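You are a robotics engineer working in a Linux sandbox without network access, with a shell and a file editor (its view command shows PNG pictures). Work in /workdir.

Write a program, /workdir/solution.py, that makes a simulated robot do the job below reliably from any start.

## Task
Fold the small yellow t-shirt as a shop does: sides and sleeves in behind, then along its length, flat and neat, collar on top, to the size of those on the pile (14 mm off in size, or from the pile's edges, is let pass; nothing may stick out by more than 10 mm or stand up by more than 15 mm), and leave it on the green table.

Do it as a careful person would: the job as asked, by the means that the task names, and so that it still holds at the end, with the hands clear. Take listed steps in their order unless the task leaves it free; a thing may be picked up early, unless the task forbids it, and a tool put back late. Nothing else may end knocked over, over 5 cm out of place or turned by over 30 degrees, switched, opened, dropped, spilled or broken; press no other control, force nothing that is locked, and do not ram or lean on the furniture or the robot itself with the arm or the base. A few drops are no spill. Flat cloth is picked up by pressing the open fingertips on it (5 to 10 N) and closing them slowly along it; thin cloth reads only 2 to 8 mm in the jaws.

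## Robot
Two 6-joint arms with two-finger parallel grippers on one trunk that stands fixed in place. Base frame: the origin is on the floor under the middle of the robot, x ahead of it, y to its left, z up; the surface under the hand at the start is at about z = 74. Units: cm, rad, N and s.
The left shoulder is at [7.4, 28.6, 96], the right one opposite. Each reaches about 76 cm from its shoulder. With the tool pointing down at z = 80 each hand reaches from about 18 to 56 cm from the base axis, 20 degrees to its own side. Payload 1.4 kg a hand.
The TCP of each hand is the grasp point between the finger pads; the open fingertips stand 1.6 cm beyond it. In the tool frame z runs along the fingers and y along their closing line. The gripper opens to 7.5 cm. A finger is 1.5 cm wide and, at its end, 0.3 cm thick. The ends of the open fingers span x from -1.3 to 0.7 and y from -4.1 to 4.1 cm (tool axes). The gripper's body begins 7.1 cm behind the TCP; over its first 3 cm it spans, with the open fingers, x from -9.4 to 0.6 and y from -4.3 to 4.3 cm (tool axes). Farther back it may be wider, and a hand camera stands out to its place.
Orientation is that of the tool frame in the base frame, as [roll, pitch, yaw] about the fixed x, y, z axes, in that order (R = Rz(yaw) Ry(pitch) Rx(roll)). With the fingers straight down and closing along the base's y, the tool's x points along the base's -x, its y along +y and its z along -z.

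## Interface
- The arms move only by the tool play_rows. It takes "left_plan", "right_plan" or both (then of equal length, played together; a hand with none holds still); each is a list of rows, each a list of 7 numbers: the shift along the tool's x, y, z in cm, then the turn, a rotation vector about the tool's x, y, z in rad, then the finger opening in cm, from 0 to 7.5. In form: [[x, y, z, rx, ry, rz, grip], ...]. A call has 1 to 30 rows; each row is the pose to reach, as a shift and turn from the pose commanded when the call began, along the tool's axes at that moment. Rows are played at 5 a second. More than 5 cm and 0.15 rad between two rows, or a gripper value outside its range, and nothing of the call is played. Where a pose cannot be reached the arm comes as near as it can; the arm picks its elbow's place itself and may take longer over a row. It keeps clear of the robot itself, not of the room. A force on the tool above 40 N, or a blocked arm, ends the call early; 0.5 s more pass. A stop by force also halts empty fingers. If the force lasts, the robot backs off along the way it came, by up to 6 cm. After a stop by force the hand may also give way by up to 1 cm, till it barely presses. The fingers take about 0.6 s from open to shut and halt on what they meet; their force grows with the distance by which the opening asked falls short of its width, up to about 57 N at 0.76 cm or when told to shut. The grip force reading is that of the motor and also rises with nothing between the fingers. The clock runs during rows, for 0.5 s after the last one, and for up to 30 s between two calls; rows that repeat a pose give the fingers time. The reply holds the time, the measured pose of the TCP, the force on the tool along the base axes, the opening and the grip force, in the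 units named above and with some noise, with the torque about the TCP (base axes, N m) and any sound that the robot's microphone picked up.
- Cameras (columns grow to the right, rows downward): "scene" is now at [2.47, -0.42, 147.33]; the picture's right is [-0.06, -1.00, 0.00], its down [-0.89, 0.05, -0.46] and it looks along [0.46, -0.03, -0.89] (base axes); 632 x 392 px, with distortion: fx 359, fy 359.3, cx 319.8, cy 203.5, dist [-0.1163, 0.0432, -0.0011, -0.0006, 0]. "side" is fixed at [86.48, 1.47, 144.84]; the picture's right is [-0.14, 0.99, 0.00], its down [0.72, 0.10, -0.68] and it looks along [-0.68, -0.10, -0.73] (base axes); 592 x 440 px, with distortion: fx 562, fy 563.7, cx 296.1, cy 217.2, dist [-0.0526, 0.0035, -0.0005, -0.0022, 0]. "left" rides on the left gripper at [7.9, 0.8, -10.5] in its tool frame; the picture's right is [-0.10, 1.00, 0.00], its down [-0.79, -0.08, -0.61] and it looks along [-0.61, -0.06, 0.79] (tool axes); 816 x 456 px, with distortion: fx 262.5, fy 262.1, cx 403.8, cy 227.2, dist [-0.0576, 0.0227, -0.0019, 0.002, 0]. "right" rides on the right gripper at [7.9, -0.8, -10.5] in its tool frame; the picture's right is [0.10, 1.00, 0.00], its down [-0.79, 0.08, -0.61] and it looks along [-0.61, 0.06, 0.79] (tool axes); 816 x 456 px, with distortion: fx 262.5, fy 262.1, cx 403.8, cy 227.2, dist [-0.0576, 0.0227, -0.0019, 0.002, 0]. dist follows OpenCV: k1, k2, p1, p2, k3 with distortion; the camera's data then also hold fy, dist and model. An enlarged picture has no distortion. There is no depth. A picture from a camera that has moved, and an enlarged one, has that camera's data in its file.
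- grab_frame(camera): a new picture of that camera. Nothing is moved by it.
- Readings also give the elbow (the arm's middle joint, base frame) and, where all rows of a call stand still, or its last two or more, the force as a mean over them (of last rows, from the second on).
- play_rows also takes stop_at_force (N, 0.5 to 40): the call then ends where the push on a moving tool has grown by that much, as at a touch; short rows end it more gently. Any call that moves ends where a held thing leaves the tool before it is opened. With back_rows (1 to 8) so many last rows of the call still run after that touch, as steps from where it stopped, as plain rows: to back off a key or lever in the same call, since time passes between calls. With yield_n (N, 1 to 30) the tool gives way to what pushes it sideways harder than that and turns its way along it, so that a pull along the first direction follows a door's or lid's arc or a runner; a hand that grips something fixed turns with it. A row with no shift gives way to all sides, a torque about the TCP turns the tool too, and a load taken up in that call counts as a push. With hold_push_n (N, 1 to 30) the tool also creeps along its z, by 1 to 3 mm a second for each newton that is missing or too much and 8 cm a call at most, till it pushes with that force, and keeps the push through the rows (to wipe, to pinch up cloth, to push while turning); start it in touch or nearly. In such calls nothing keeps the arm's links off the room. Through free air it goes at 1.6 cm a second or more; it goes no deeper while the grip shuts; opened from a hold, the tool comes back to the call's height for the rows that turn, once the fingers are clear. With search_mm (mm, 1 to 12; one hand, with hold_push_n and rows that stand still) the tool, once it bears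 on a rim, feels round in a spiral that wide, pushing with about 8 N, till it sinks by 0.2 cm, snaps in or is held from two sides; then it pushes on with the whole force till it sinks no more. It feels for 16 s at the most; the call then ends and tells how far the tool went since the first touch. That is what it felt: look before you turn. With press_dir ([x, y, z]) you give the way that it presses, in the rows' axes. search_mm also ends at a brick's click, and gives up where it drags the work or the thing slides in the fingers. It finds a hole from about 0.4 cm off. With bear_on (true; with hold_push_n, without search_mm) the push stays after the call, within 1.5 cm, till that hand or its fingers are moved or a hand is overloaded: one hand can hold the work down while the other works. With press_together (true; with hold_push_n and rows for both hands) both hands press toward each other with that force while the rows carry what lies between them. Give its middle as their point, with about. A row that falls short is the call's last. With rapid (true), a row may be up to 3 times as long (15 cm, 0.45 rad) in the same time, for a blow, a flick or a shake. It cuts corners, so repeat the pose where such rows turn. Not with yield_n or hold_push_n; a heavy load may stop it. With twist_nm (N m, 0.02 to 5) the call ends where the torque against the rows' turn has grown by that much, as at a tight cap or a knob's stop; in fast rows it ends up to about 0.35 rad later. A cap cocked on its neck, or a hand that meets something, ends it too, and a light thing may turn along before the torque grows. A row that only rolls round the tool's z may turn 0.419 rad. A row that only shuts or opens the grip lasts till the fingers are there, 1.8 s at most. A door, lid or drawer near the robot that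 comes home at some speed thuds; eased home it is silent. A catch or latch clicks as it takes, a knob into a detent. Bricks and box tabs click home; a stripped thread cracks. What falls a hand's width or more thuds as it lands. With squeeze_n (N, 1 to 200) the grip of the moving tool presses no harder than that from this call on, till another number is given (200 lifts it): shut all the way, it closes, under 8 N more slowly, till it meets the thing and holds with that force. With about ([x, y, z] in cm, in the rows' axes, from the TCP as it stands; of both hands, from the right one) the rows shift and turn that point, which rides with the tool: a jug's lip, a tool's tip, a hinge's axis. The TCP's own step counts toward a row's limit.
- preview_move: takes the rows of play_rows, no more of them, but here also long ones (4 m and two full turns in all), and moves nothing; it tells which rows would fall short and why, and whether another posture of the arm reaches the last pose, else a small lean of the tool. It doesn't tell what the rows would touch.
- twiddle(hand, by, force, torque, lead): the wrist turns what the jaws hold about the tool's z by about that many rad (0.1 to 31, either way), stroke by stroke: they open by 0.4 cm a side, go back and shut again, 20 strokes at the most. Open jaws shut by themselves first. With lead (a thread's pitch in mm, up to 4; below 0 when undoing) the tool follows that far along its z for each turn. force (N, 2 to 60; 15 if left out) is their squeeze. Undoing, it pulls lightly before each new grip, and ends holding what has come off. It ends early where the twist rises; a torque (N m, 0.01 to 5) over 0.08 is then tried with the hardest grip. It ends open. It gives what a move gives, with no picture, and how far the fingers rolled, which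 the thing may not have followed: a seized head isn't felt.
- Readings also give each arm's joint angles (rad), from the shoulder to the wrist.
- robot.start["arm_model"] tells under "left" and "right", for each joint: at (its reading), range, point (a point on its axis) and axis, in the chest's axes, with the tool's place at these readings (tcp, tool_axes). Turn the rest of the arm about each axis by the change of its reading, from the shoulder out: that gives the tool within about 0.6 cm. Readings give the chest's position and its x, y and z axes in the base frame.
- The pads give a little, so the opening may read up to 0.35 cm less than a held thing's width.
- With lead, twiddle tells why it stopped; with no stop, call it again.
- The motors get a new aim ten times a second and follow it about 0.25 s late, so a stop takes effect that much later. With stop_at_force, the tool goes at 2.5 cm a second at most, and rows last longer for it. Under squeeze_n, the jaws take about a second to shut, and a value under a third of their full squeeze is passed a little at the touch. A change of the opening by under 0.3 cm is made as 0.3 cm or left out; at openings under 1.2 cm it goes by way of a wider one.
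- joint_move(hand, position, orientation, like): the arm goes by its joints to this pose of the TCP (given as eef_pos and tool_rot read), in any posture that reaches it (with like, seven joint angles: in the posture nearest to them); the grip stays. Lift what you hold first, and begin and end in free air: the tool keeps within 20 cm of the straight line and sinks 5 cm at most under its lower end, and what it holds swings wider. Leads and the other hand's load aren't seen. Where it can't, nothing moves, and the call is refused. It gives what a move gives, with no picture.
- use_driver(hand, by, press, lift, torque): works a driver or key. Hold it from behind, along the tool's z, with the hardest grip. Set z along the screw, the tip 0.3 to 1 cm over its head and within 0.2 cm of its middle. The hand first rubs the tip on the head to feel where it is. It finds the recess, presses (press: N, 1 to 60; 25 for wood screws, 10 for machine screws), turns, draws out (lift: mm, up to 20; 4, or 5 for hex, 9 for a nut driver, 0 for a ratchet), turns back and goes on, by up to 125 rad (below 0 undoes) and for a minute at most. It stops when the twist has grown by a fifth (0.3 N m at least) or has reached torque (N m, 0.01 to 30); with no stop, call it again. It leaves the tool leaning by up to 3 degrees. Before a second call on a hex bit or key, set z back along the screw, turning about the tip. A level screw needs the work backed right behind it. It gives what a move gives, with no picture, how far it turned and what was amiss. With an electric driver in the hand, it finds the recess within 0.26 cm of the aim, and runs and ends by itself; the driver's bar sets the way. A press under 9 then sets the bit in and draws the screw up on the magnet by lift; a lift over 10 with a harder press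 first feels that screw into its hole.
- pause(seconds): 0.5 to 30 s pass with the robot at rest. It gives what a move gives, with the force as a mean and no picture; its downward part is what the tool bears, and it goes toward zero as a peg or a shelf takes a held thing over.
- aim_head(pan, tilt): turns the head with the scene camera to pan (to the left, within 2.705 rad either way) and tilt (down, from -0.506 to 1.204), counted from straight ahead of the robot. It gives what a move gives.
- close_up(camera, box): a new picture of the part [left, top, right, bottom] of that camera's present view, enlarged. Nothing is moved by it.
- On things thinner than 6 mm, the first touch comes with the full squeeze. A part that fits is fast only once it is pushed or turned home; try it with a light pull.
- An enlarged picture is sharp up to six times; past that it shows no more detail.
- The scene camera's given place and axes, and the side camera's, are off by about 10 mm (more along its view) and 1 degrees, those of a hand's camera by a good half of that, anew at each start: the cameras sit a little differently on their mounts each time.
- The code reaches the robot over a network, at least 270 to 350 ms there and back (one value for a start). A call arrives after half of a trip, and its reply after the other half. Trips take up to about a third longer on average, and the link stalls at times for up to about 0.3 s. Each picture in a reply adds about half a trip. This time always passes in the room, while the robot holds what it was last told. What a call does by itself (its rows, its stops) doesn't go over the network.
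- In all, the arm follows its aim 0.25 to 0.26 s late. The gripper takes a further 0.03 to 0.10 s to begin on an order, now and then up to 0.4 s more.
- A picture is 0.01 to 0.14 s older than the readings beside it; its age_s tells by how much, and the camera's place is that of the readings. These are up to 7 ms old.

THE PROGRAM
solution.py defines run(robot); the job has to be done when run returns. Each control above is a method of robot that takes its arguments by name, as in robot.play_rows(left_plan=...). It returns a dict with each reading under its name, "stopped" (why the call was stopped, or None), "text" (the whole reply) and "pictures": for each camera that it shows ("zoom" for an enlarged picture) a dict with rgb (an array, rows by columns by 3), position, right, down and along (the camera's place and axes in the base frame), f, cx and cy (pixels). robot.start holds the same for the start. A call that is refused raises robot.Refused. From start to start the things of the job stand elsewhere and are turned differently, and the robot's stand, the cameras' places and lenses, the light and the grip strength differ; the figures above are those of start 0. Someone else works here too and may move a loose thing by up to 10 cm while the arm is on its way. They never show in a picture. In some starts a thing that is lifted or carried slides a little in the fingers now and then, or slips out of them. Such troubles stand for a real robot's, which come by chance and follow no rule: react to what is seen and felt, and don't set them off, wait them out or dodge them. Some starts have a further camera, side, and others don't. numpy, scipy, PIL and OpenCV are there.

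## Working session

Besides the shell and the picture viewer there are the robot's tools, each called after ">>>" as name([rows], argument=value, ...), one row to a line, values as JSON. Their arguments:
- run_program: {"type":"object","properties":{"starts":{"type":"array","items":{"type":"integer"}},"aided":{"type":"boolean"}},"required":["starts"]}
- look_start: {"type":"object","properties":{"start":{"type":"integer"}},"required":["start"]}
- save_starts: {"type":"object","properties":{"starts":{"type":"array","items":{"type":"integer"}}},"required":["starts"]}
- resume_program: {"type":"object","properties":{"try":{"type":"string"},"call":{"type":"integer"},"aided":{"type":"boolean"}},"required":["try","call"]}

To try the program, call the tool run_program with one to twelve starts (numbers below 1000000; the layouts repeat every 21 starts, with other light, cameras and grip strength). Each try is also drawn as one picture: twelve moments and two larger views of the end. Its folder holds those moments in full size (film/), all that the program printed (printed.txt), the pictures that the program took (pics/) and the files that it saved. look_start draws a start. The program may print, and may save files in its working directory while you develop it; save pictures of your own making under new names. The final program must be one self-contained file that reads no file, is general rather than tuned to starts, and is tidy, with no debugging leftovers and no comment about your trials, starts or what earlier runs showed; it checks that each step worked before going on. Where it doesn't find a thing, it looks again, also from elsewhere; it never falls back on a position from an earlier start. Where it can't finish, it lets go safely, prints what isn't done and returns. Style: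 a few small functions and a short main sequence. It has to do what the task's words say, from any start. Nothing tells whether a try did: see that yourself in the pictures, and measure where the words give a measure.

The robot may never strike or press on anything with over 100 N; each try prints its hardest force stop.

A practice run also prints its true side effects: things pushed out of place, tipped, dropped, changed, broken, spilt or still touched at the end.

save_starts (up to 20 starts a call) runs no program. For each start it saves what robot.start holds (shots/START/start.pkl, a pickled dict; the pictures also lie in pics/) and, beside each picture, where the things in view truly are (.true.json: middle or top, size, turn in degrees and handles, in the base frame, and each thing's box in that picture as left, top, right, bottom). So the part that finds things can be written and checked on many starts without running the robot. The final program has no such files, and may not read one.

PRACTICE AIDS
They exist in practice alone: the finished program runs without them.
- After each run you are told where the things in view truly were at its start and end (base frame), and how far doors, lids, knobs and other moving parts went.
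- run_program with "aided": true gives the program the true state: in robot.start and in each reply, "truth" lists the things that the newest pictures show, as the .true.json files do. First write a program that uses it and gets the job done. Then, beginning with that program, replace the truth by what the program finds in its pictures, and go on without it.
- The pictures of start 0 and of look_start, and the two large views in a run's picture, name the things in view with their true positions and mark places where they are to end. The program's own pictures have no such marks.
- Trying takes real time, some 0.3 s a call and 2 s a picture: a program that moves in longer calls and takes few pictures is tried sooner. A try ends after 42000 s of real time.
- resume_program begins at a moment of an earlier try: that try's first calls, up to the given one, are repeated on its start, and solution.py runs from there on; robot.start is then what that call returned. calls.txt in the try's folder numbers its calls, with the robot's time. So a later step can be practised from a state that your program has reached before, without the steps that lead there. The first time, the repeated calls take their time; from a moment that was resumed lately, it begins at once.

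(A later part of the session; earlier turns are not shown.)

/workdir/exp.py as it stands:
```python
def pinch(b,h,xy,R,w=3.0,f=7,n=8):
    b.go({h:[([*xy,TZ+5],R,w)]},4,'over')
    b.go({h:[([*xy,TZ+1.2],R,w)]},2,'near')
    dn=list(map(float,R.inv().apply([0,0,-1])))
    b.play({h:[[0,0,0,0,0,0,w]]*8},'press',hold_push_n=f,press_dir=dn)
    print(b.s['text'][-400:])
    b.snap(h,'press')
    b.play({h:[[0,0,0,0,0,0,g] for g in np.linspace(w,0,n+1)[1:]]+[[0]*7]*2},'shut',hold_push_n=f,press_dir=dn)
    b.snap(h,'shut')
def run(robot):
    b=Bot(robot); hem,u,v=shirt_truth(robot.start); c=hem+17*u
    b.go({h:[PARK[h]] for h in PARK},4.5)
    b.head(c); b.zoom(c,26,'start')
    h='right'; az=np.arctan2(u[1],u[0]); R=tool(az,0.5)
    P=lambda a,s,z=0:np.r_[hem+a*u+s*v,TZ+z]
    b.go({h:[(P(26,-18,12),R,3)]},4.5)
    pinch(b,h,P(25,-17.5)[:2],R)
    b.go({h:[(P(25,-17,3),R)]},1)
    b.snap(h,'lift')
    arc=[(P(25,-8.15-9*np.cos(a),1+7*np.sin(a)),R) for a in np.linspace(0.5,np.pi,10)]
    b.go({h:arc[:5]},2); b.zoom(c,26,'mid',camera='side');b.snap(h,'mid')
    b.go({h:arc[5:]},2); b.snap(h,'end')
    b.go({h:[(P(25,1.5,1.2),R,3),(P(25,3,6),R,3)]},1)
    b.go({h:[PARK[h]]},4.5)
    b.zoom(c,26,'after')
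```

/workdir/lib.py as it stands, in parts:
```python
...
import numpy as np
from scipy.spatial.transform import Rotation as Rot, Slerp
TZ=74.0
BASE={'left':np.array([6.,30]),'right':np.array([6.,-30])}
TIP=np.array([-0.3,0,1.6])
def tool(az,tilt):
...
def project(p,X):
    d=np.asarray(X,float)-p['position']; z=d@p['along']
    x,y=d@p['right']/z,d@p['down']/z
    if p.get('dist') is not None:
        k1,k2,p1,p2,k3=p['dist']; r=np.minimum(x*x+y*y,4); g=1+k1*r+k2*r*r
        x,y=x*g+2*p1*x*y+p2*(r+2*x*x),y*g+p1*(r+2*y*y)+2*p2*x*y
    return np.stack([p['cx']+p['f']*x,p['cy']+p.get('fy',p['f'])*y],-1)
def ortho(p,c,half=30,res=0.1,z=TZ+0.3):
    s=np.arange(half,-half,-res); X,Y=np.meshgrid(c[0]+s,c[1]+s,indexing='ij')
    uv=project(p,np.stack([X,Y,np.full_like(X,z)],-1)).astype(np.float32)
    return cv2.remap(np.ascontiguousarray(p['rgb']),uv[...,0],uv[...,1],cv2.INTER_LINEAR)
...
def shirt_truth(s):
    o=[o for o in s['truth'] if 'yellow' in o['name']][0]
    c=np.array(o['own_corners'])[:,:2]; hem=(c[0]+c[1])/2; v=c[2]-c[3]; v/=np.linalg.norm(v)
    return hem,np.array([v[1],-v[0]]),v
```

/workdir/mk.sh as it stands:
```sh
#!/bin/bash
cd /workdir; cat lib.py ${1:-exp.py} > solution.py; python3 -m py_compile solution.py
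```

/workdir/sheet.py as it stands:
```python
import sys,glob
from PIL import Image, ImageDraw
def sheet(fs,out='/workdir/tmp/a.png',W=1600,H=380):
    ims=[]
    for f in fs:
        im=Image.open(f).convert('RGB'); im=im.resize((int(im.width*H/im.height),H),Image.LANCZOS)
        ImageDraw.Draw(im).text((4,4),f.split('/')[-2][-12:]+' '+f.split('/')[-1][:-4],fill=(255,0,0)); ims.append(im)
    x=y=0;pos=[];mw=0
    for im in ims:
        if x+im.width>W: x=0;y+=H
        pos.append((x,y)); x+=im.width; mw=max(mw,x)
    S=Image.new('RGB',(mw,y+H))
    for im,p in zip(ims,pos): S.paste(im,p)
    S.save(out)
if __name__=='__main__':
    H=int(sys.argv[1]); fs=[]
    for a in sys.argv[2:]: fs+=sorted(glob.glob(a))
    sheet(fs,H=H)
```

>>> run_program(starts=[19], aided=true)

```text
start 19: the program ran to its end; ended at 34 s after 22 calls; force stops 0; side effects: none; picture: runs/005_start19/film.png
truly, at the start (base frame, cm): green table top [59.0, -20.0, 74.0], turned -90.0 degrees; small yellow t-shirt middle [46.1, -10.9, 74.2], its own corners (two of the hem, then the upper outer ends) [[27.8, -24.3, 74.2], [27.9, 2.6, 74.5], [54.9, 10.0, 74.3], [54.8, -31.8, 74.3]], the middle of its top edge [62.1, -11.0, 74.2], 100% lying open; folded teal t-shirt middle [45.8, -46.3, 77.0], turned -70.0 degrees; folded white t-shirt middle [46.9, -46.2, 75.0], turned -73.0 degrees
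truly, at the end (base frame, cm): green table top [59.0, -20.0, 74.0], turned -90.0 degrees; small yellow t-shirt middle [47.2, -10.0, 74.5], its own corners (two of the hem, then the upper outer ends) [[29.0, -20.2, 75.2], [29.2, 1.0, 74.3], [56.1, 8.6, 74.1], [54.0, -12.7, 76.4]], the middle of its top edge [62.9, -12.3, 74.2], 80% lying open; folded teal t-shirt middle [45.8, -46.3, 77.0], turned -70.0 degrees; folded white t-shirt middle [46.9, -46.2, 75.0], turned -73.0 degrees
[3s/6] go l tip [30.41 23.69 96.04] F [2.4, 0.1, -0.4] w 7.51 ff 0.1 
[3s/6] go r tip [ 18.16 -53.9   95.97] F [-0.7, 1.5, -0.4] w 7.51 ff 0.1 
   truth start {'top_z': 74.9, 'own_corners': [[27.8, -24.3, 74.2], [27.9, 2.6, 74.5], [54.9, 10.0, 74.3], [54.8, -31.8, 74.3]], 'lies_open': 1.0, 'neck': [62.1, -11.0, 74.2]}
[8s/20] go r tip [ 52.97 -28.66  86.27] F [-2.4, -0.2, 0.6] w 3.01 ff 0.1 
[10s/22] over r tip [ 53.45 -28.44  79.59] F [0.3, 0.3, 0.7] w 3.01 ff 0.1 
[11s/29] near r tip [ 53.14 -28.41  75.5 ] F [0.3, 0.7, 1.0] w 3.01 ff 0.0 
[13s/67] press r tip [ 53.6  -28.35  75.38] F [-2.1, -1.2, 7.1] w 3.01 ff 0.0 
4, 5.23]
right_moment: [0.09, 0.08, 0.0]
right_grip_width: 3.01
right_finger_force: 0.0
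right_joint angles: [0.04, 0.705, 0.0, 1.82, 0.084, 1.593, 0.031]
right_elbow: [25.09, -29.21, 116.09]
right joints allow a turn about the tool's z of: [2.094, -2.094]
chest position: [0.0, -0.01, 96.0]
chest axes: [[1.0, 0.0, 0.0002], [0.0, 1.0, -0.0001], [-0.0002, 0.0001, 1.0]]
head pan, tilt: [-0.223, 1.045]
[17s/123] shut r tip [ 54.04 -28.26  75.39] F [-2.4, -0.2, 8.4] w 0.2 ff 47.1 
[19s/153] go r tip [ 53.4  -28.04  75.52] F [1.4, -0.8, 3.2] w 0.18 ff 46.6 
[22s/198] go r tip [ 51.54 -18.04  81.29] F [-1.3, -0.3, -0.4] w 0.18 ff 46.5 
   truth mid {'top_z': 81.3, 'own_corners': [[28.9, -25.8, 74.3], [28.5, 1.1, 74.4], [55.6, 8.7, 74.3], [52.6, -20.6, 80.6]], 'lies_open': 0.91, 'neck': [61.9, -12.5, 74.2]}
[26s/259] go r tip [ 52.6  -10.4   75.66] F [-1.4, -0.5, 2.2] w 0.18 ff 46.3 
[30s/305] go r tip [52.33 -8.06 77.48] F [-0.2, 0.6, -0.6] w 2.97 ff 0.0 
[33s/313] go r tip [ 17.63 -53.53  96.1 ] F [0.3, 1.1, -1.1] w 2.97 ff 0.1 
   truth after {'top_z': 77.1, 'own_corners': [[29.0, -20.2, 75.2], [29.2, 1.0, 74.3], [56.1, 8.6, 74.1], [54.0, -12.7, 76.4]], 'lies_open': 0.8, 'neck': [62.9, -12.3, 74.2]}
```

```bash
cd /workdir && ls runs/005_start19; python3 sheet.py 440 'runs/005_start19/v*.png'
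```

```text
calls.txt
film
film.png
pics
printed.txt
solution.py
v01_start.png
v02_press_right.png
v03_shut_right.png
v04_lift_right.png
v05_mid.png
v06_mid_right.png
v07_end_right.png
v08_after.png
```

View /workdir/tmp/a.png

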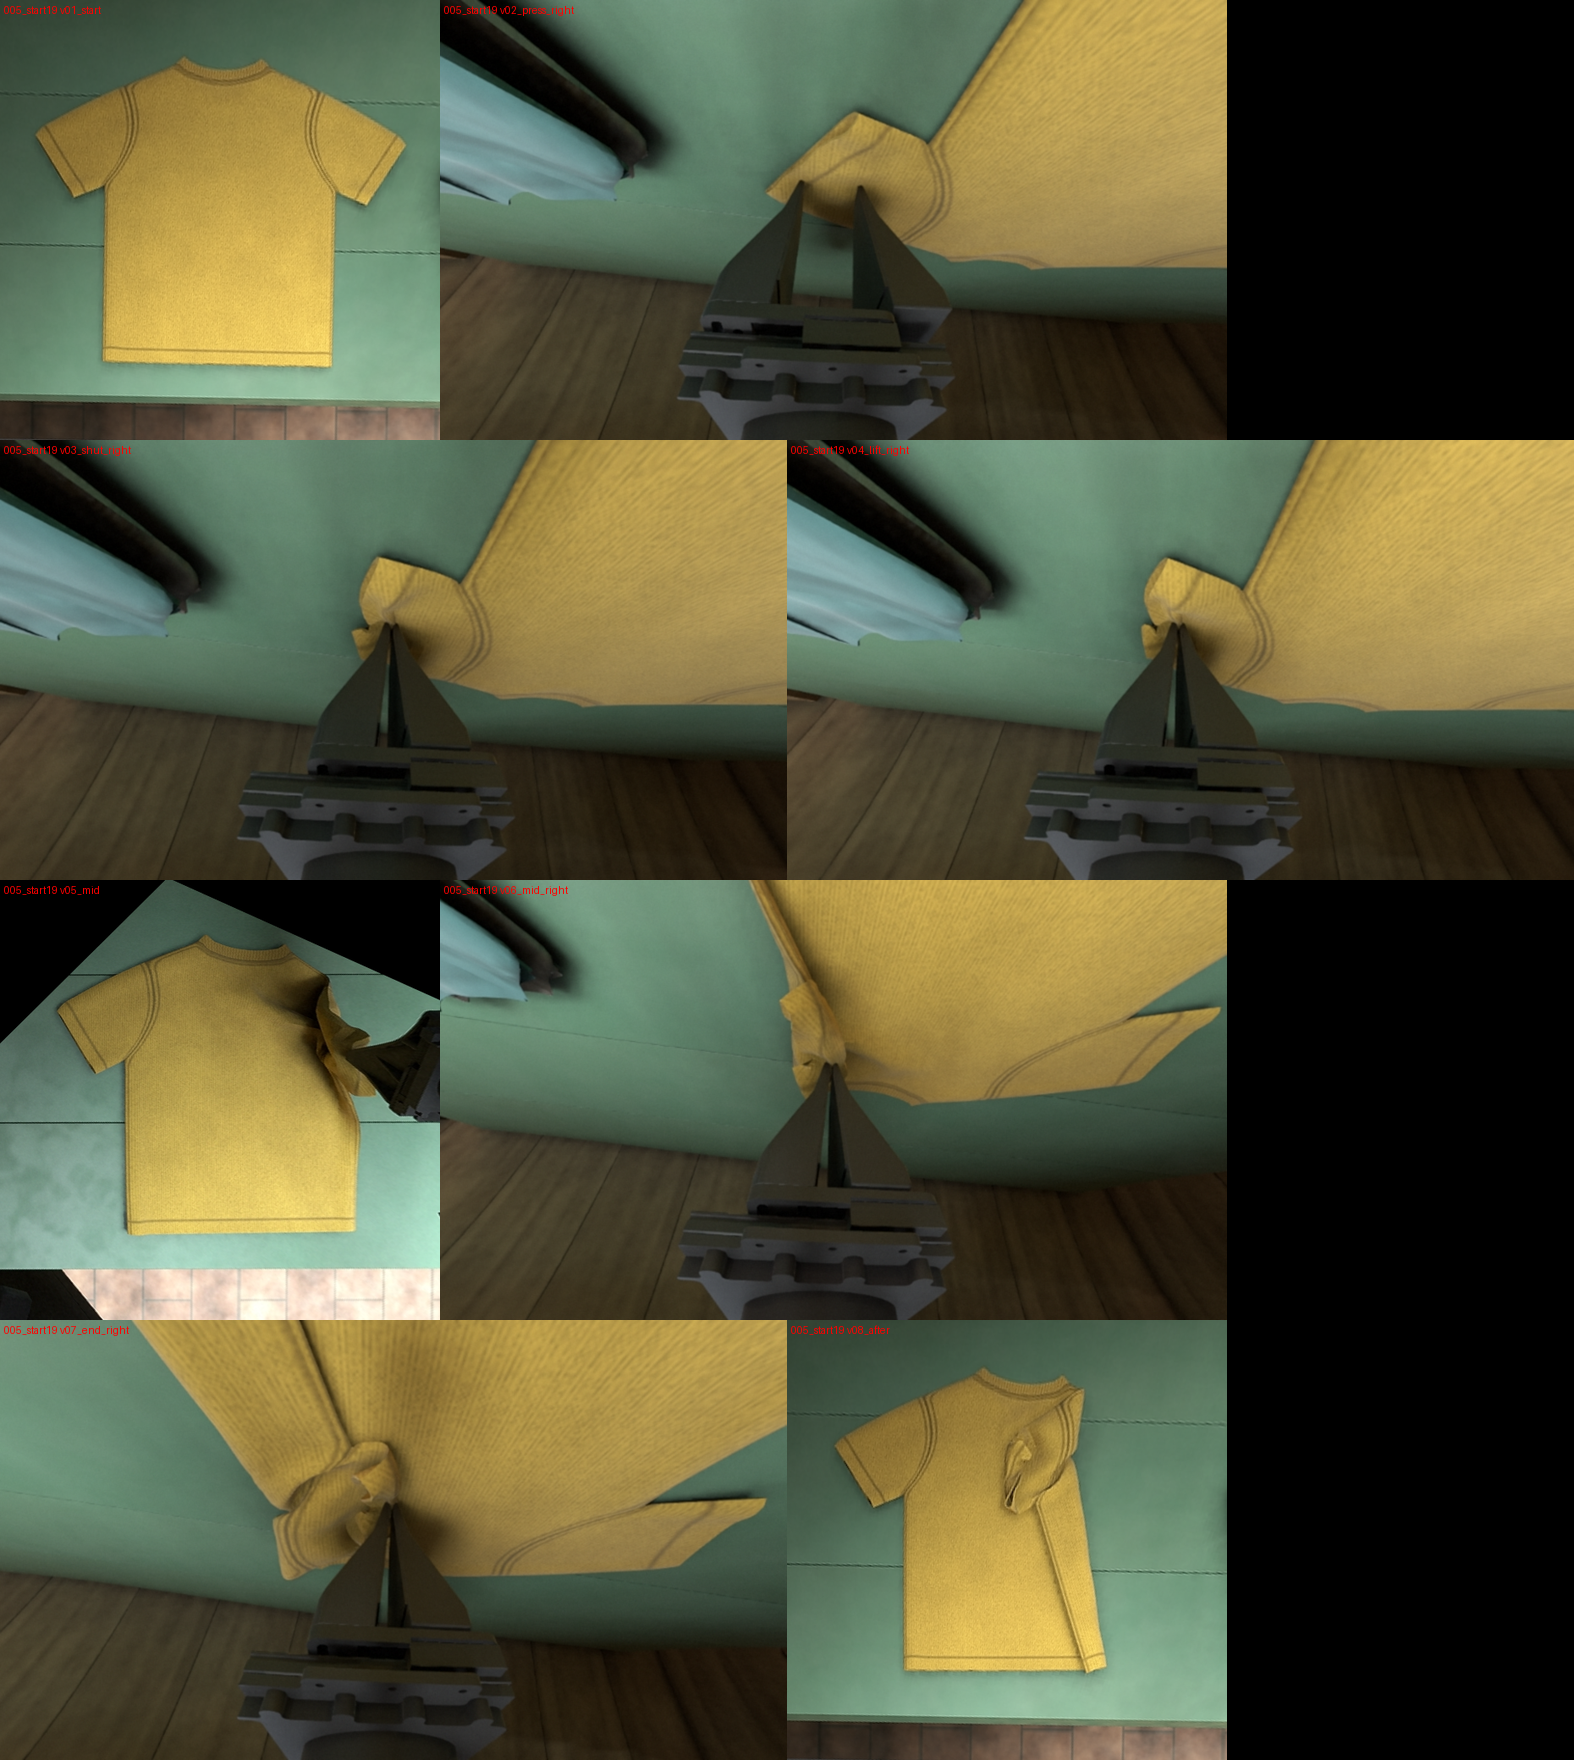

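```bash
cd /workdir
ls runs/005_start19/pics; cat > tmp/t1.py <<'EOF'
import sys; sys.path.insert(0,'/workdir')
from lib import *
import json,pickle
def load(f):
    p={k:(np.array(v) if isinstance(v,list) else v) for k,v in json.load(open(f+'.json')).items()}
    p['rgb']=cv2.imread(f+'.png')[...,::-1].copy(); return p
if __name__=='__main__':
    p=load('/workdir/runs/005_start19/pics/005_zoom')
    im=ortho(p,(45,-11),26,0.05)
    f=cv2.GaussianBlur(im.astype(np.float32),(0,0),1.5)
    m=((f[...,0]>f[...,1]*0.98)&(f[...,2]<0.62*f[...,1])).astype(np.uint8)
    c=max(cv2.findContours(m,cv2.RETR_EXTERNAL,cv2.CHAIN_APPROX_NONE)[0],key=len)
    a=cv2.approxPolyDP(c,4,True)[:,0]
    print(np.round(np.c_[45+26-a[:,1]*0.05,-11+26-a[:,0]*0.05],1))
    for s in range(20):
        d=pickle.load(open(f'/workdir/shots/{s}/start.pkl','rb'))
        o=[o for o in json.load(open(f'/workdir/shots/{s}/pics/000_scene.true.json'))['things'] if 'yellow' in o['name']][0]
        hem,u,v=shirt_truth({'truth':[o]})
        out=[]
        for cam in('scene','right','left'):
            p=d['pictures'][cam]
            def col(P):
                uv=project(p,[np.r_[q,74] for q in P]).astype(int); H,W=p['rgb'].shape[:2]
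                uv=uv[(uv[:,0]>=0)&(uv[:,0]<W)&(uv[:,1]>=0)&(uv[:,1]<H)]
                return np.median(p['rgb'][uv[:,1],uv[:,0]],0).astype(int)
            out.append(f"{cam} {col([hem+a*u+s*v for a in range(3,9) for s in range(-8,10)])} {col([hem+a*u+s*v for a in range(5,14) for s in range(20,24)])}")
        print(s,*out)
    ims=[cv2.resize(pickle.load(open(f'/workdir/shots/{s}/start.pkl','rb'))['pictures']['right']['rgb'],None,fx=.5,fy=.5,interpolation=cv2.INTER_AREA) for s in range(16)]
    print([pickle.load(open(f'/workdir/shots/{s}/start.pkl','rb'))['pictures']['right']['rgb'].shape for s in range(20)])
    ims=[cv2.resize(i,(408,228)) for i in ims]
    cv2.imwrite('/workdir/tmp/a.png',np.vstack([np.hstack(ims[i:i+4]) for i in range(0,16,4)])[...,::-1])
EOF
python3 tmp/t1.py
```

```text
000_left.json
000_left.png
000_right.json
000_right.png
000_scene.json
000_scene.png
000_side.json
000_side.png
003_scene.json
003_scene.png
004_zoom.json
004_zoom.png
010_right.json
010_right.png
013_right.json
013_right.png
015_right.json
015_right.png
018_side.json
018_side.png
019_zoom.json
019_zoom.png
020_right.json
020_right.png
022_right.json
022_right.png
026_zoom.json
026_zoom.pngTraceback (most recent call last):
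  File "/workdir/tmp/t1.py", line 8, in <module>
    p=load('/workdir/runs/005_start19/pics/005_zoom')
  File "/workdir/tmp/t1.py", line 5, in load
    p={k:(np.array(v) if isinstance(v,list) else v) for k,v in json.load(open(f+'.json')).items()}
                                                                         ~~~~^^^^^^^^^^^
FileNotFoundError: [Errno 2] No such file or directory: '/workdir/runs/005_start19/pics/005_zoom.json'
```

View /workdir/tmp/a.png

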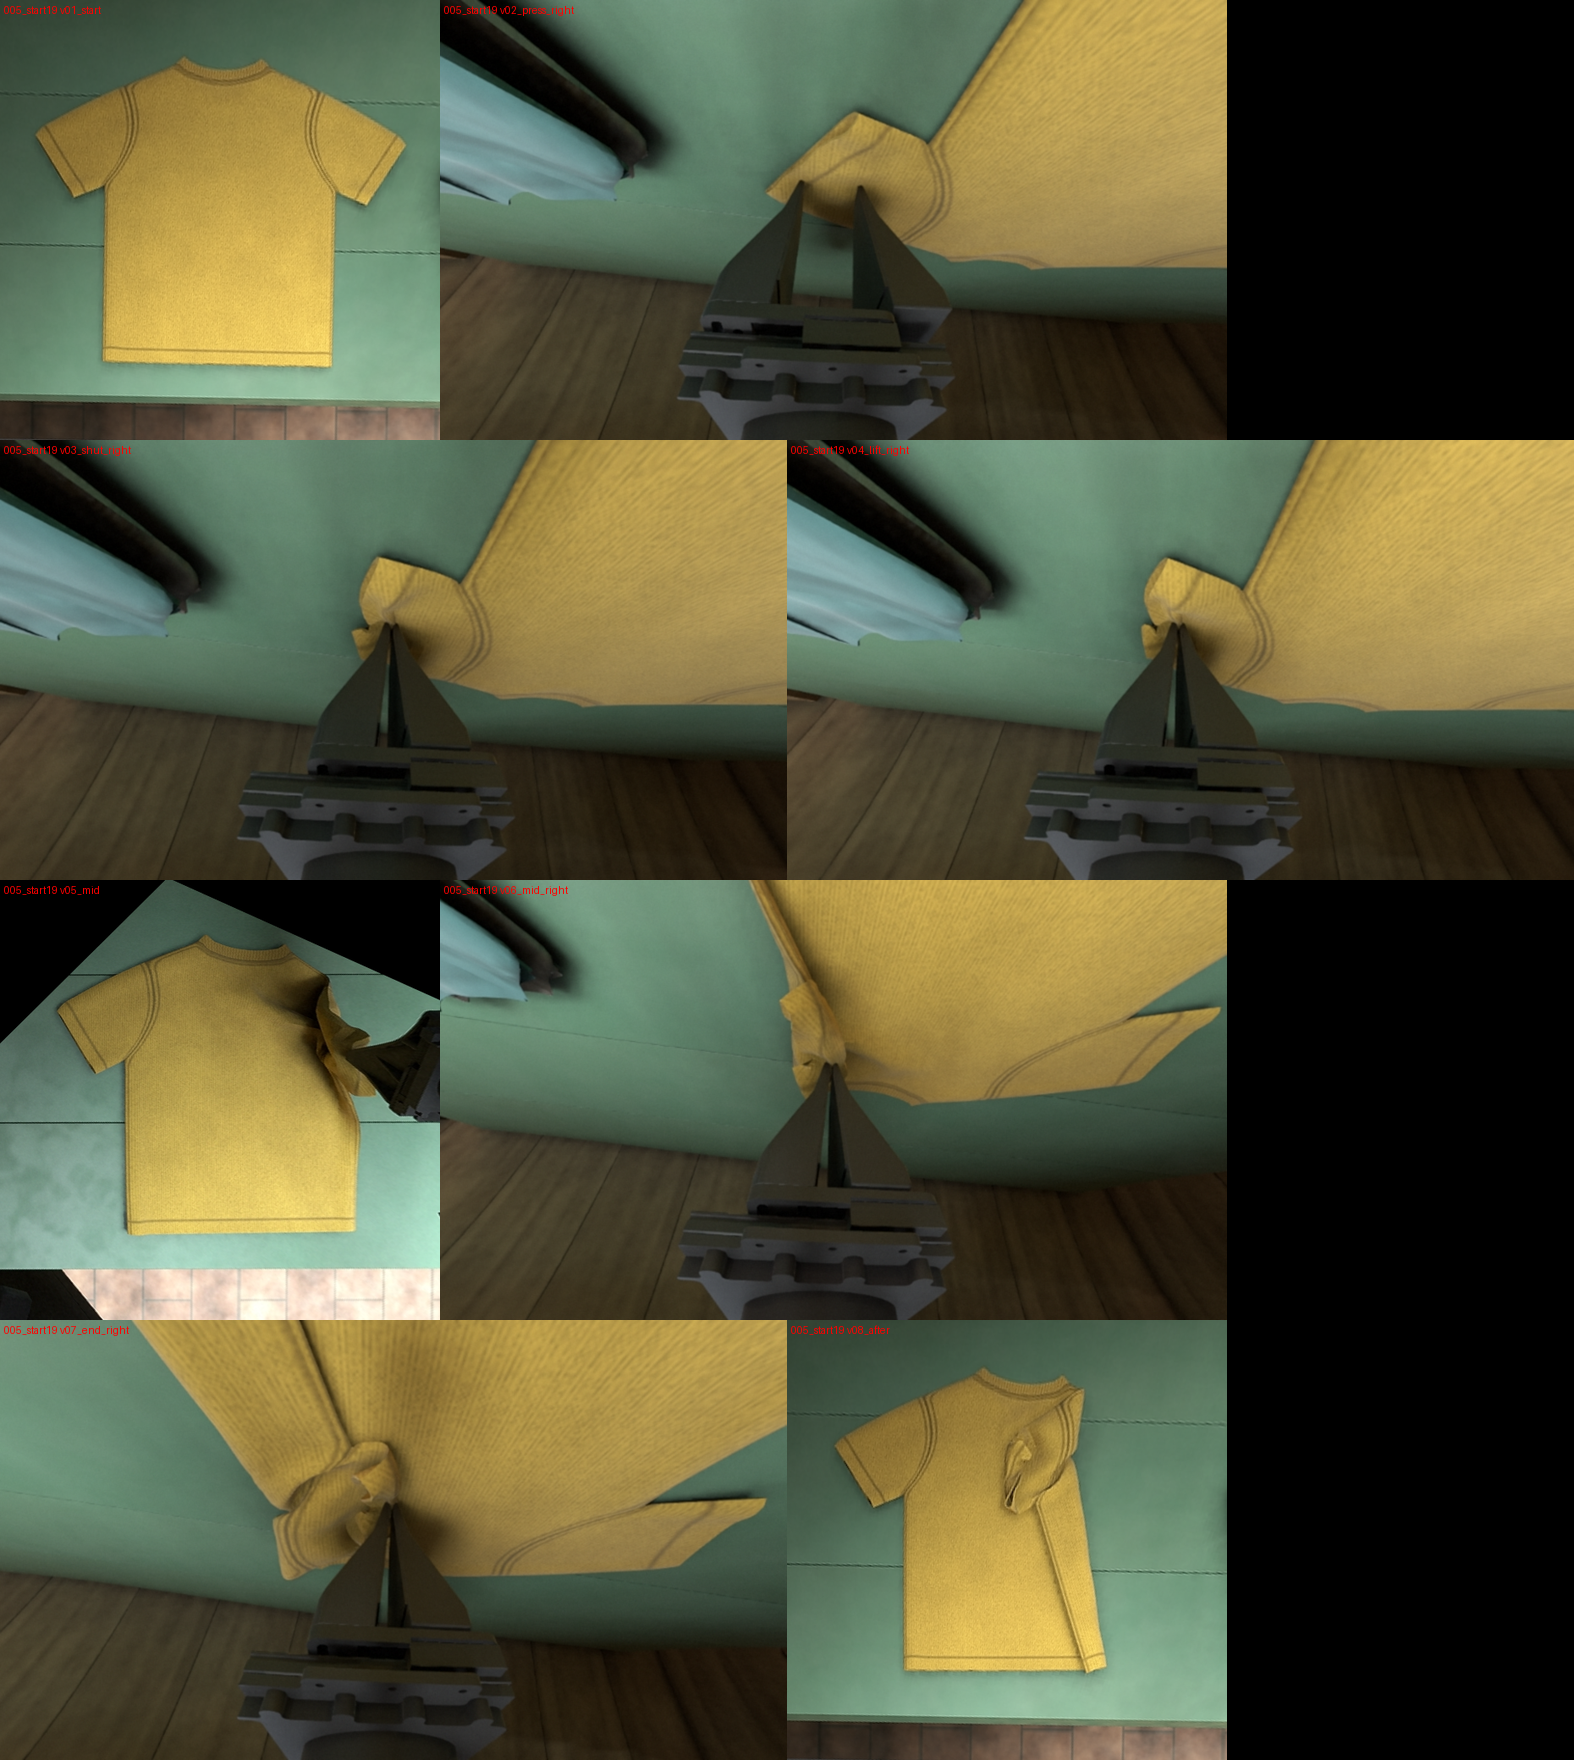

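```bash
cd /workdir && sed -i 's/005_zoom/004_zoom/' tmp/t1.py && python3 tmp/t1.py 2>&1 | cut -c1-200
```

```text
[[ 55.4  10.6]
 [ 54.4  10.8]
 [ 47.6   6.5]
 [ 48.8   3.2]
 [ 48.2   2.8]
 [ 28.4   3. ]
 [ 28.2   2.8]
 [ 27.6 -23.8]
 [ 47.8 -24.5]
 [ 48.1 -24.8]
 [ 46.8 -27.8]
 [ 46.9 -28.4]
 [ 53.3 -32.5]
 [ 54.  -32.5]
 [ 54.8 -31.7]
 [ 58.7 -25.3]
 [ 62.7 -16.9]
 [ 63.6 -15.8]
 [ 62.8 -13.5]
 [ 62.6 -11.7]
 [ 62.8  -9.4]
 [ 63.2  -8. ]
 [ 64.   -6.9]
 [ 63.9  -6.3]
 [ 62.9  -5.1]
 [ 59.5   3.4]]
0 scene [187 162  79] [ 96 125 113] right [223 186  87] [106 141 116] left [254 228 123] [126 163 134]
1 scene [255 231 120] [163 186 145] right [244 215 108] [129 166 130] left [249 222 121] [149 184 151]
2 scene [175 136  55] [68 65 61] right [163 137  57] [72 95 72] left [181 141  59] [80 98 70]
3 scene [178 141  58] [ 93 113  86] right [174 134  54] [ 85 103  76] left [196 156  68] [102 125  93]
4 scene [193 146  61] [ 97 115  86] right [208 158  64] [104 124  90] left [220 178  84] [116 143 112]
5 scene [215 172  73] [101 128  96] right [216 173  71] [ 95 121  86] left [253 205  94] [124 154 115]
6 scene [196 155  65] [ 96 119  89] right [192 151  63] [ 88 110  81] left [235 192  92] [115 147 116]
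7 scene [206 173  77] [ 96 126  96] right [224 180  79] [ 97 122  93] left [241 197  93] [114 141 110]
8 scene [162 117  47] [64 56 52] right [193 154  65] [ 90 113  85] left [220 173  79] [103 127  95]
9 scene [223 177  78] [108 133 101] right [207 168  74] [ 96 122  93] left [169 140  66] [ 81 103  82]
10 scene [185 149  65] [78 79 75] right [205 162  74] [100 125  96] left [214 173  82] [111 138 107]
11 scene [164 130  55] [79 99 77] right [209 158  67] [ 98 117  87] left [228 186  88] [113 143 109]
12 scene [214 174  78] [114 142 111] right [184 147  63] [ 93 118  90] left [199 165  79] [107 136 111]
13 scene [174 134  54] [ 93 114  83] right [164 129  54] [ 82 104  78] left [181 140  58] [ 96 117  87]
14 scene [168 130  58] [ 91 112  88] right [161 124  53] [ 83 103  78] left [138 110  53] [72 92 72]
15 scene [201 162  66] [ 99 125  91] right [215 172  74] [104 130  99] left [176 140  62] [ 92 111  84]
16 scene [189 158  72] [ 91 119  96] right [203 163  73] [ 94 122  95] left [182 154  73] [ 87 114  93]
17 scene [179 133  58] [104 124  92] right [199 155  66] [116 143 108] left [198 154  67] [104 128  96]
18 scene [163 127  53] [80 98 75] right [210 160  64] [101 120  87] left [200 159  68] [101 123  90]
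19 scene [212 178  83] [ 89 117  95] right [205 173  82] [ 85 116  95] left [220 178  85] [ 97 118  96]
[(456, 816, 3), (456, 816, 3), (456, 816, 3), (456, 816, 3), (456, 816, 3), (456, 816, 3), (456, 816, 3), (456, 816, 3), (456, 816, 3), (456, 816, 3), (456, 816, 3), (456, 816, 3), (456, 816, 3), (456
```

```bash
cd /workdir && cat > tmp/t2.py <<'EOF'
import sys; sys.path.insert(0,'/workdir')
from lib import *
import pickle
tiles=[]
for s in range(10):
  for h in ('left','right'):
    d=pickle.load(open(f'/workdir/shots/{s}/start.pkl','rb')); p=d['pictures'][h]
    R=Rot.from_euler('xyz',d[h+'_tool_rot']); t=np.array(d[h+'_eef_pos'])
    im=p['rgb'].copy(); K=3
    im=cv2.resize(im,None,fx=K,fy=K,interpolation=cv2.INTER_CUBIC)
    for y in(-3.75,3.75):
        for x,c in((0.7,(255,0,0)),(-0.3,(255,255,255)),(-1.3,(0,0,255))):
            uv=project(p,t+R.apply([x,y,1.6])); cv2.circle(im,tuple(int(K*(a+.5)) for a in uv),2,c,-1)
    uv=project(p,t+R.apply([0,0,1.6])).astype(int)
    tiles.append(im[K*(uv[1]-40):K*(uv[1]+20),K*(uv[0]-90):K*(uv[0]+90)])
    if s<4: print(h,np.round(R.inv().apply(p['position']-t),2),p['f'],p['cx'],p['cy'])
cv2.imwrite('/workdir/tmp/a.png',np.vstack([np.hstack(tiles[i:i+3]) for i in range(0,15,3)])[...,::-1])
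EOF
python3 tmp/t2.py
```

```text
left [  7.91   0.83 -10.55] 262.5 403.8 227.2
right [  7.97  -0.73 -10.4 ] 262.5 403.8 227.2
left [  7.9    0.8  -10.55] 262.5 403.8 227.2
right [  7.91  -0.74 -10.4 ] 262.5 403.8 227.2
left [  7.97   0.77 -10.59] 262.5 403.8 227.2
right [  7.96  -0.81 -10.4 ] 262.5 403.8 227.2
left [  7.89   0.82 -10.57] 262.5 403.8 227.2
right [  7.88  -0.74 -10.43] 262.5 403.8 227.2
```

View /workdir/tmp/a.png

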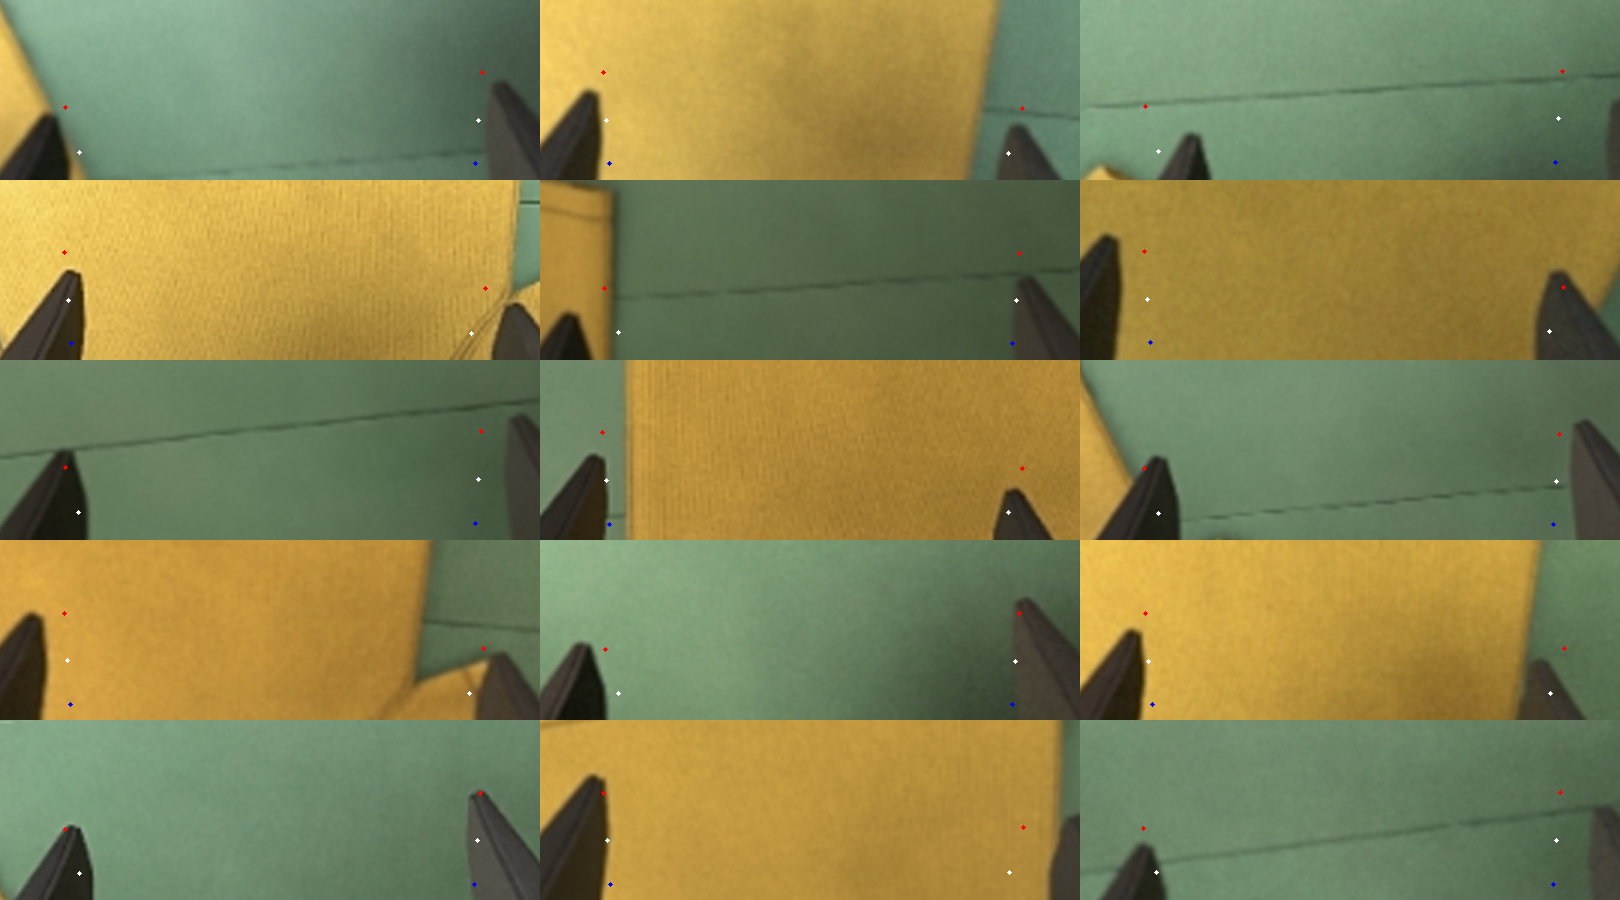

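```bash
cd /workdir && python3 - <<'EOF'
s=open('lib.py').read()
s=s.replace("TIP=np.array([-0.3,0,1.6])","TIP=np.array([0.5,0,1.6])")
s=s.replace("from scipy.spatial.transform import Rotation as Rot, Slerp","from scipy.spatial.transform import Rotation as Rot\nfrom scipy.spatial import cKDTree\nfrom scipy.optimize import least_squares")
s+='''
HALF=[(0,0),(0,13.45),(20.2,13.65),(19.2,17.4),(26.4,21.5),(31.2,14.3),(34.9,5.9),(35.9,4.7),(35.0,2.4),(34.7,0)]
SHAPE=np.array(HALF+[(a,-s) for a,s in HALF[-2::-1]])
def densify(poly,step=0.1):
    return np.vstack([np.linspace(a,b,max(2,int(np.linalg.norm(b-a)/step)),endpoint=False) for a,b in zip(poly[:-1],poly[1:])])
def rays(p,uv):
    K=np.array([[p['f'],0,p['cx']],[0,p.get('fy',p['f']),p['cy']],[0,0,1.]])
    d=np.zeros(5) if p.get('dist') is None else np.array(p['dist'],float)
    xy=cv2.undistortPoints(np.asarray(uv,float).reshape(-1,1,2),K,d).reshape(-1,2)
    return xy[:,:1]*p['right']+xy[:,1:]*p['down']+p['along']
def hit(o,d,z=TZ+0.25):
    return (o+d*((z-o[2])/np.minimum(d[:,2:],-1e-3)))[:,:2]
def colours(rgb):
    r,g,b=cv2.split(cv2.GaussianBlur(rgb.astype(np.float32),(0,0),1.0))
    yellow=(g-b>0.22*(g+b))&(r>1.0*g)&(r>35)
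    green=(g>1.08*r)&(g>b)&(g>40)
    return yellow,green
def edge_pixels(p,reach=4):
    yellow,green=colours(p['rgb'])
    yellow=cv2.morphologyEx(yellow.astype(np.uint8),cv2.MORPH_OPEN,np.ones((3,3),np.uint8))
    green=cv2.morphologyEx(green.astype(np.uint8),cv2.MORPH_OPEN,np.ones((2,2),np.uint8))
    near=cv2.dilate(green,np.ones((2*reach+1,)*2,np.uint8))
    cs=[c[:,0] for c in cv2.findContours(yellow,cv2.RETR_EXTERNAL,cv2.CHAIN_APPROX_NONE)[0] if cv2.contourArea(c)>400]
    c=np.vstack(cs) if cs else np.zeros((0,2),int); H,W=yellow.shape
    return c[(near[c[:,1],c[:,0]]>0)&(c.min(1)>2)&(c[:,0]<W-3)&(c[:,1]<H-3)]
def outline(p,z=TZ+0.25):
    return hit(p['position'],rays(p,edge_pixels(p)),z)
class Frame:
    def __init__(f,x,y,th,k=1.0): f.x=np.array([x,y,th,k]); f.o=np.array([x,y]); f.th=th; f.k=k; f.u=np.array([np.cos(th),np.sin(th)]); f.v=np.array([-f.u[1],f.u[0]])
    def __call__(f,a,s,z=0): return np.r_[f.o+f.k*(a*f.u+s*f.v),TZ+z]
    def local(f,P): return np.c_[(P[:,:2]-f.o)@f.u,(P[:,:2]-f.o)@f.v]/f.k
    def world(f,Q): return f.o+f.k*(Q[:,:1]*f.u+Q[:,1:]*f.v)
def fit(P,ref,f0,scale=False,sig=(1.5,0.3)):
    T=cKDTree(ref); P=P[::max(1,len(P)//400)]; x=f0.x[:4 if scale else 3]
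    mk=lambda x:Frame(*x) if scale else Frame(*x,f0.k)
    res=lambda x:T.query(mk(x).local(P))[0]
    for s in sig: x=least_squares(res,x,loss='cauchy',f_scale=s,x_scale=[1,1,.05,.05][:len(x)],max_nfev=30).x
    return mk(x),float((res(x)<0.5).mean())
def find_shirt(P):
    c=(P.min(0)+P.max(0))/2; ref=densify(SHAPE)
    return max((fit(P,ref,Frame(*(c-17.5*np.array([np.cos(t),np.sin(t)])),t),True) for t in(-0.3,0,0.3)),key=lambda r:r[1])
def finger_tips(p,tcp,R,w):
    """middle of the fingertips in the tool's axes, from the camera"""
    yellow,green=colours(p['rgb']); dark=cv2.morphologyEx((~yellow&~green).astype(np.uint8),cv2.MORPH_OPEN,cv2.getStructuringElement(cv2.MORPH_ELLIPSE,(4,4)))
    uv=[]
    for y in(-1,1):
        u,v=project(p,tcp+R.apply(TIP+[0,y*(w/2+0.15),0])).astype(int)
        win=dark[v-28:v+40,u-30:u+30]; n,lab=cv2.connectedComponents(win)
        if not lab[-1].any(): return None
        ys,xs=np.nonzero(lab==np.bincount(lab[-1][lab[-1]>0]).argmax())
        if ys.min()==0: return None
        uv.append([u-30+xs[ys<=ys.min()+1].mean(),v-28+ys.min()])
    d=R.inv().apply(rays(p,uv)); d/=np.linalg.norm(d[:,[0,2]],axis=1)[:,None]
    return d.mean(0)*(w+0.3)/(d[1,1]-d[0,1])
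def register(p,tip,ref,reach=32):
    """true place of the tip (given as read) and the turn error, from the cloth's outline in a hand picture"""
    d=rays(p,edge_pixels(p)); d/=np.linalg.norm(d,axis=1)[:,None]
    d=d[(d[:,2]<-0.25)&(np.linalg.norm(hit(p['position'],d)-tip[:2],axis=1)<reach)]
    d=d[::max(1,len(d)//300)]; T=cKDTree(ref); arm=p['position']-tip
    def res(x):
        Q=Rot.from_rotvec(x[3:]); e=Q.apply(d)
        return T.query(hit(tip+x[:3]+Q.apply(arm),e))[0]*np.sqrt(np.clip(-e[:,2],0.1,1))
    x=np.zeros(6)
    for s,w in((2,1.5),(0.6,0.5),(0.2,0.15)):
        x=least_squares(lambda x:np.r_[res(x),w*x/[2,2,1,.06,.06,.06]],x,loss='cauchy',f_scale=s,x_scale=[1,1,1,.05,.05,.05],max_nfev=30).x
    return x[:3],x[3:],float((res(x)<0.3).mean()),len(d)
'''
open('lib.py','w').write(s)
EOF
cat > tmp/t3.py <<'EOF'
import sys; sys.path.insert(0,'/workdir'); sys.path.insert(0,'/workdir/tmp')
from lib import *
from t1 import load
import pickle,json
np.set_printoptions(precision=2,suppress=True)
p=load('/workdir/runs/005_start19/pics/004_zoom'); P=outline(p); t=time.time(); f,q=find_shirt(P); print(f.x,q,len(P),time.time()-t)
p=load('/workdir/runs/005_start19/pics/010_right')
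for s in range(20):
    d=pickle.load(open(f'/workdir/shots/{s}/start.pkl','rb'))
    o=[o for o in json.load(open(f'/workdir/shots/{s}/pics/000_scene.true.json'))['things'] if 'yellow' in o['name']][0]
    hem,u,v=shirt_truth({'truth':[o]}); F=Frame(*hem,np.arctan2(u[1],u[0]))
    out=[]
    for h in('left','right'):
        R=Rot.from_euler('xyz',d[h+'_tool_rot']); tcp=np.array(d[h+'_eef_pos']); p=d['pictures'][h]
        ft=finger_tips(p,tcp,R,7.5); out.append(None if ft is None else ft+R.inv().apply(p['position']-tcp))
    t=time.time(); r=register(p,p['position']+R.apply(ft) if ft is not None else tcp,F.world(densify(SHAPE)),50)
    print(s,out,r[0],np.degrees(r[1]),round(r[2],2),r[3],round(time.time()-t,2))
EOF
python3 tmp/t3.py
```

```text
[ 27.9  -10.42  -0.02   1.  ] 0.9727272727272728 879 0.16086411476135254
0 [array([0.82, 0.07, 0.85]), array([ 0.22, -0.11,  1.36])] [-0.71  0.11  0.57] [ 1.49 -1.88  1.09] 0.96 361 0.1
1 [array([0.07, 0.95, 1.21]), array([0.56, 0.38, 1.  ])] [-0.25 -0.15  0.07] [ 1.1  -1.18 -2.92] 0.79 321 0.15
2 [array([ 0.74, -0.21,  0.47]), array([ 1.05, -0.37,  1.14])] [ 0.24 -0.1   0.03] [ 0.15  1.86 -3.52] 0.99 367 0.16
3 [array([1.19, 0.4 , 1.06]), array([ 0.03, -0.05,  1.65])] [-0.52 -0.25  0.39] [ 0.11  2.14 -5.58] 0.91 305 0.13
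4 [array([0.68, 0.38, 1.73]), array([ 1.13, -0.15,  0.49])] [ 0.48  0.02 -0.58] [ 1.09 -1.1  -0.02] 0.98 435 0.17
5 [array([ 1.04, -0.1 ,  1.25]), array([-0.14, -0.31,  1.95])] [-0.75 -0.48  0.83] [-2.82  1.91 -1.67] 0.88 598 0.25
6 [array([0.18, 0.04, 2.24]), array([1.55, 0.29, 0.45])] [ 1.05 -0.33 -0.83] [ 2.54 -1.95 -1.97] 0.96 533 0.2
7 [array([0.84, 0.43, 0.52]), array([ 0.8 , -0.02,  0.96])] [-0.01  0.97 -0.42] [-0.37 -2.75 -1.41] 0.98 567 0.19
8 [array([0.37, 0.15, 1.68]), array([0.51, 0.29, 1.04])] [-0.3 -0.4 -0.2] [1.67 0.47 1.4 ] 0.91 432 0.17
9 [array([ 0.44, -0.04,  1.23]), array([ 0.12, -0.16,  2.25])] [-0.68  0.39  1.05] [ 0.51  0.56 -0.71] 0.99 304 0.13
10 [array([0.62, 0.6 , 0.22]), array([ 1.77, -0.08,  1.19])] [0.82 0.19 0.03] [ 1.47 -1.66 -1.86] 0.96 446 0.16
11 [array([ 0.42, -0.08,  1.89]), array([0.84, 0.42, 0.6 ])] [ 0.26 -0.74 -0.63] [-1.63 -1.04  0.69] 0.96 519 0.21
12 [array([ 0.25, -0.14,  1.03]), array([1.56, 0.06, 1.02])] [ 0.77 -0.79 -0.36] [-1.    1.23 -1.42] 0.86 345 0.16
13 [array([1.18, 0.02, 0.82]), array([-0.13,  0.57,  2.57])] [-0.9  -0.25  1.46] [ 1.24 -1.64 -1.45] 0.99 468 0.22
14 [array([ 0.65, -0.26,  0.41]), array([ 1.24, -0.04,  0.9 ])] [ 0.57 -0.01 -0.38] [ 0.09 -0.41 -2.2 ] 0.98 456 0.19
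15 [array([ 0.64, -0.25,  0.99]), array([0.93, 0.11, 1.38])] [ 0.44 -0.85  0.04] [-2.25  1.73 -1.17] 0.98 301 0.15
16 [array([0.81, 0.83, 0.66]), array([0.01, 0.97, 1.65])] [-0.79 -1.73  0.63] [-0.6   1.36  3.97] 0.97 333 0.16
17 [array([ 0.56, -0.27,  1.87]), array([ 0.98, -0.22,  0.91])] [ 0.53 -1.21 -0.29] [-3.88  2.33 -1.73] 0.98 474 0.2
18 [array([0.58, 0.92, 1.84]), array([1.16, 0.19, 1.28])] [0.25 1.28 0.18] [ 2.92 -5.18 -1.24] 0.94 595 0.2
19 [array([ 0.5 , -0.07,  1.2 ]), array([0.94, 0.08, 1.73])] [ 0.45 -1.33  0.8 ] [-2.99  1.75  2.05] 0.82 443 0.12
```

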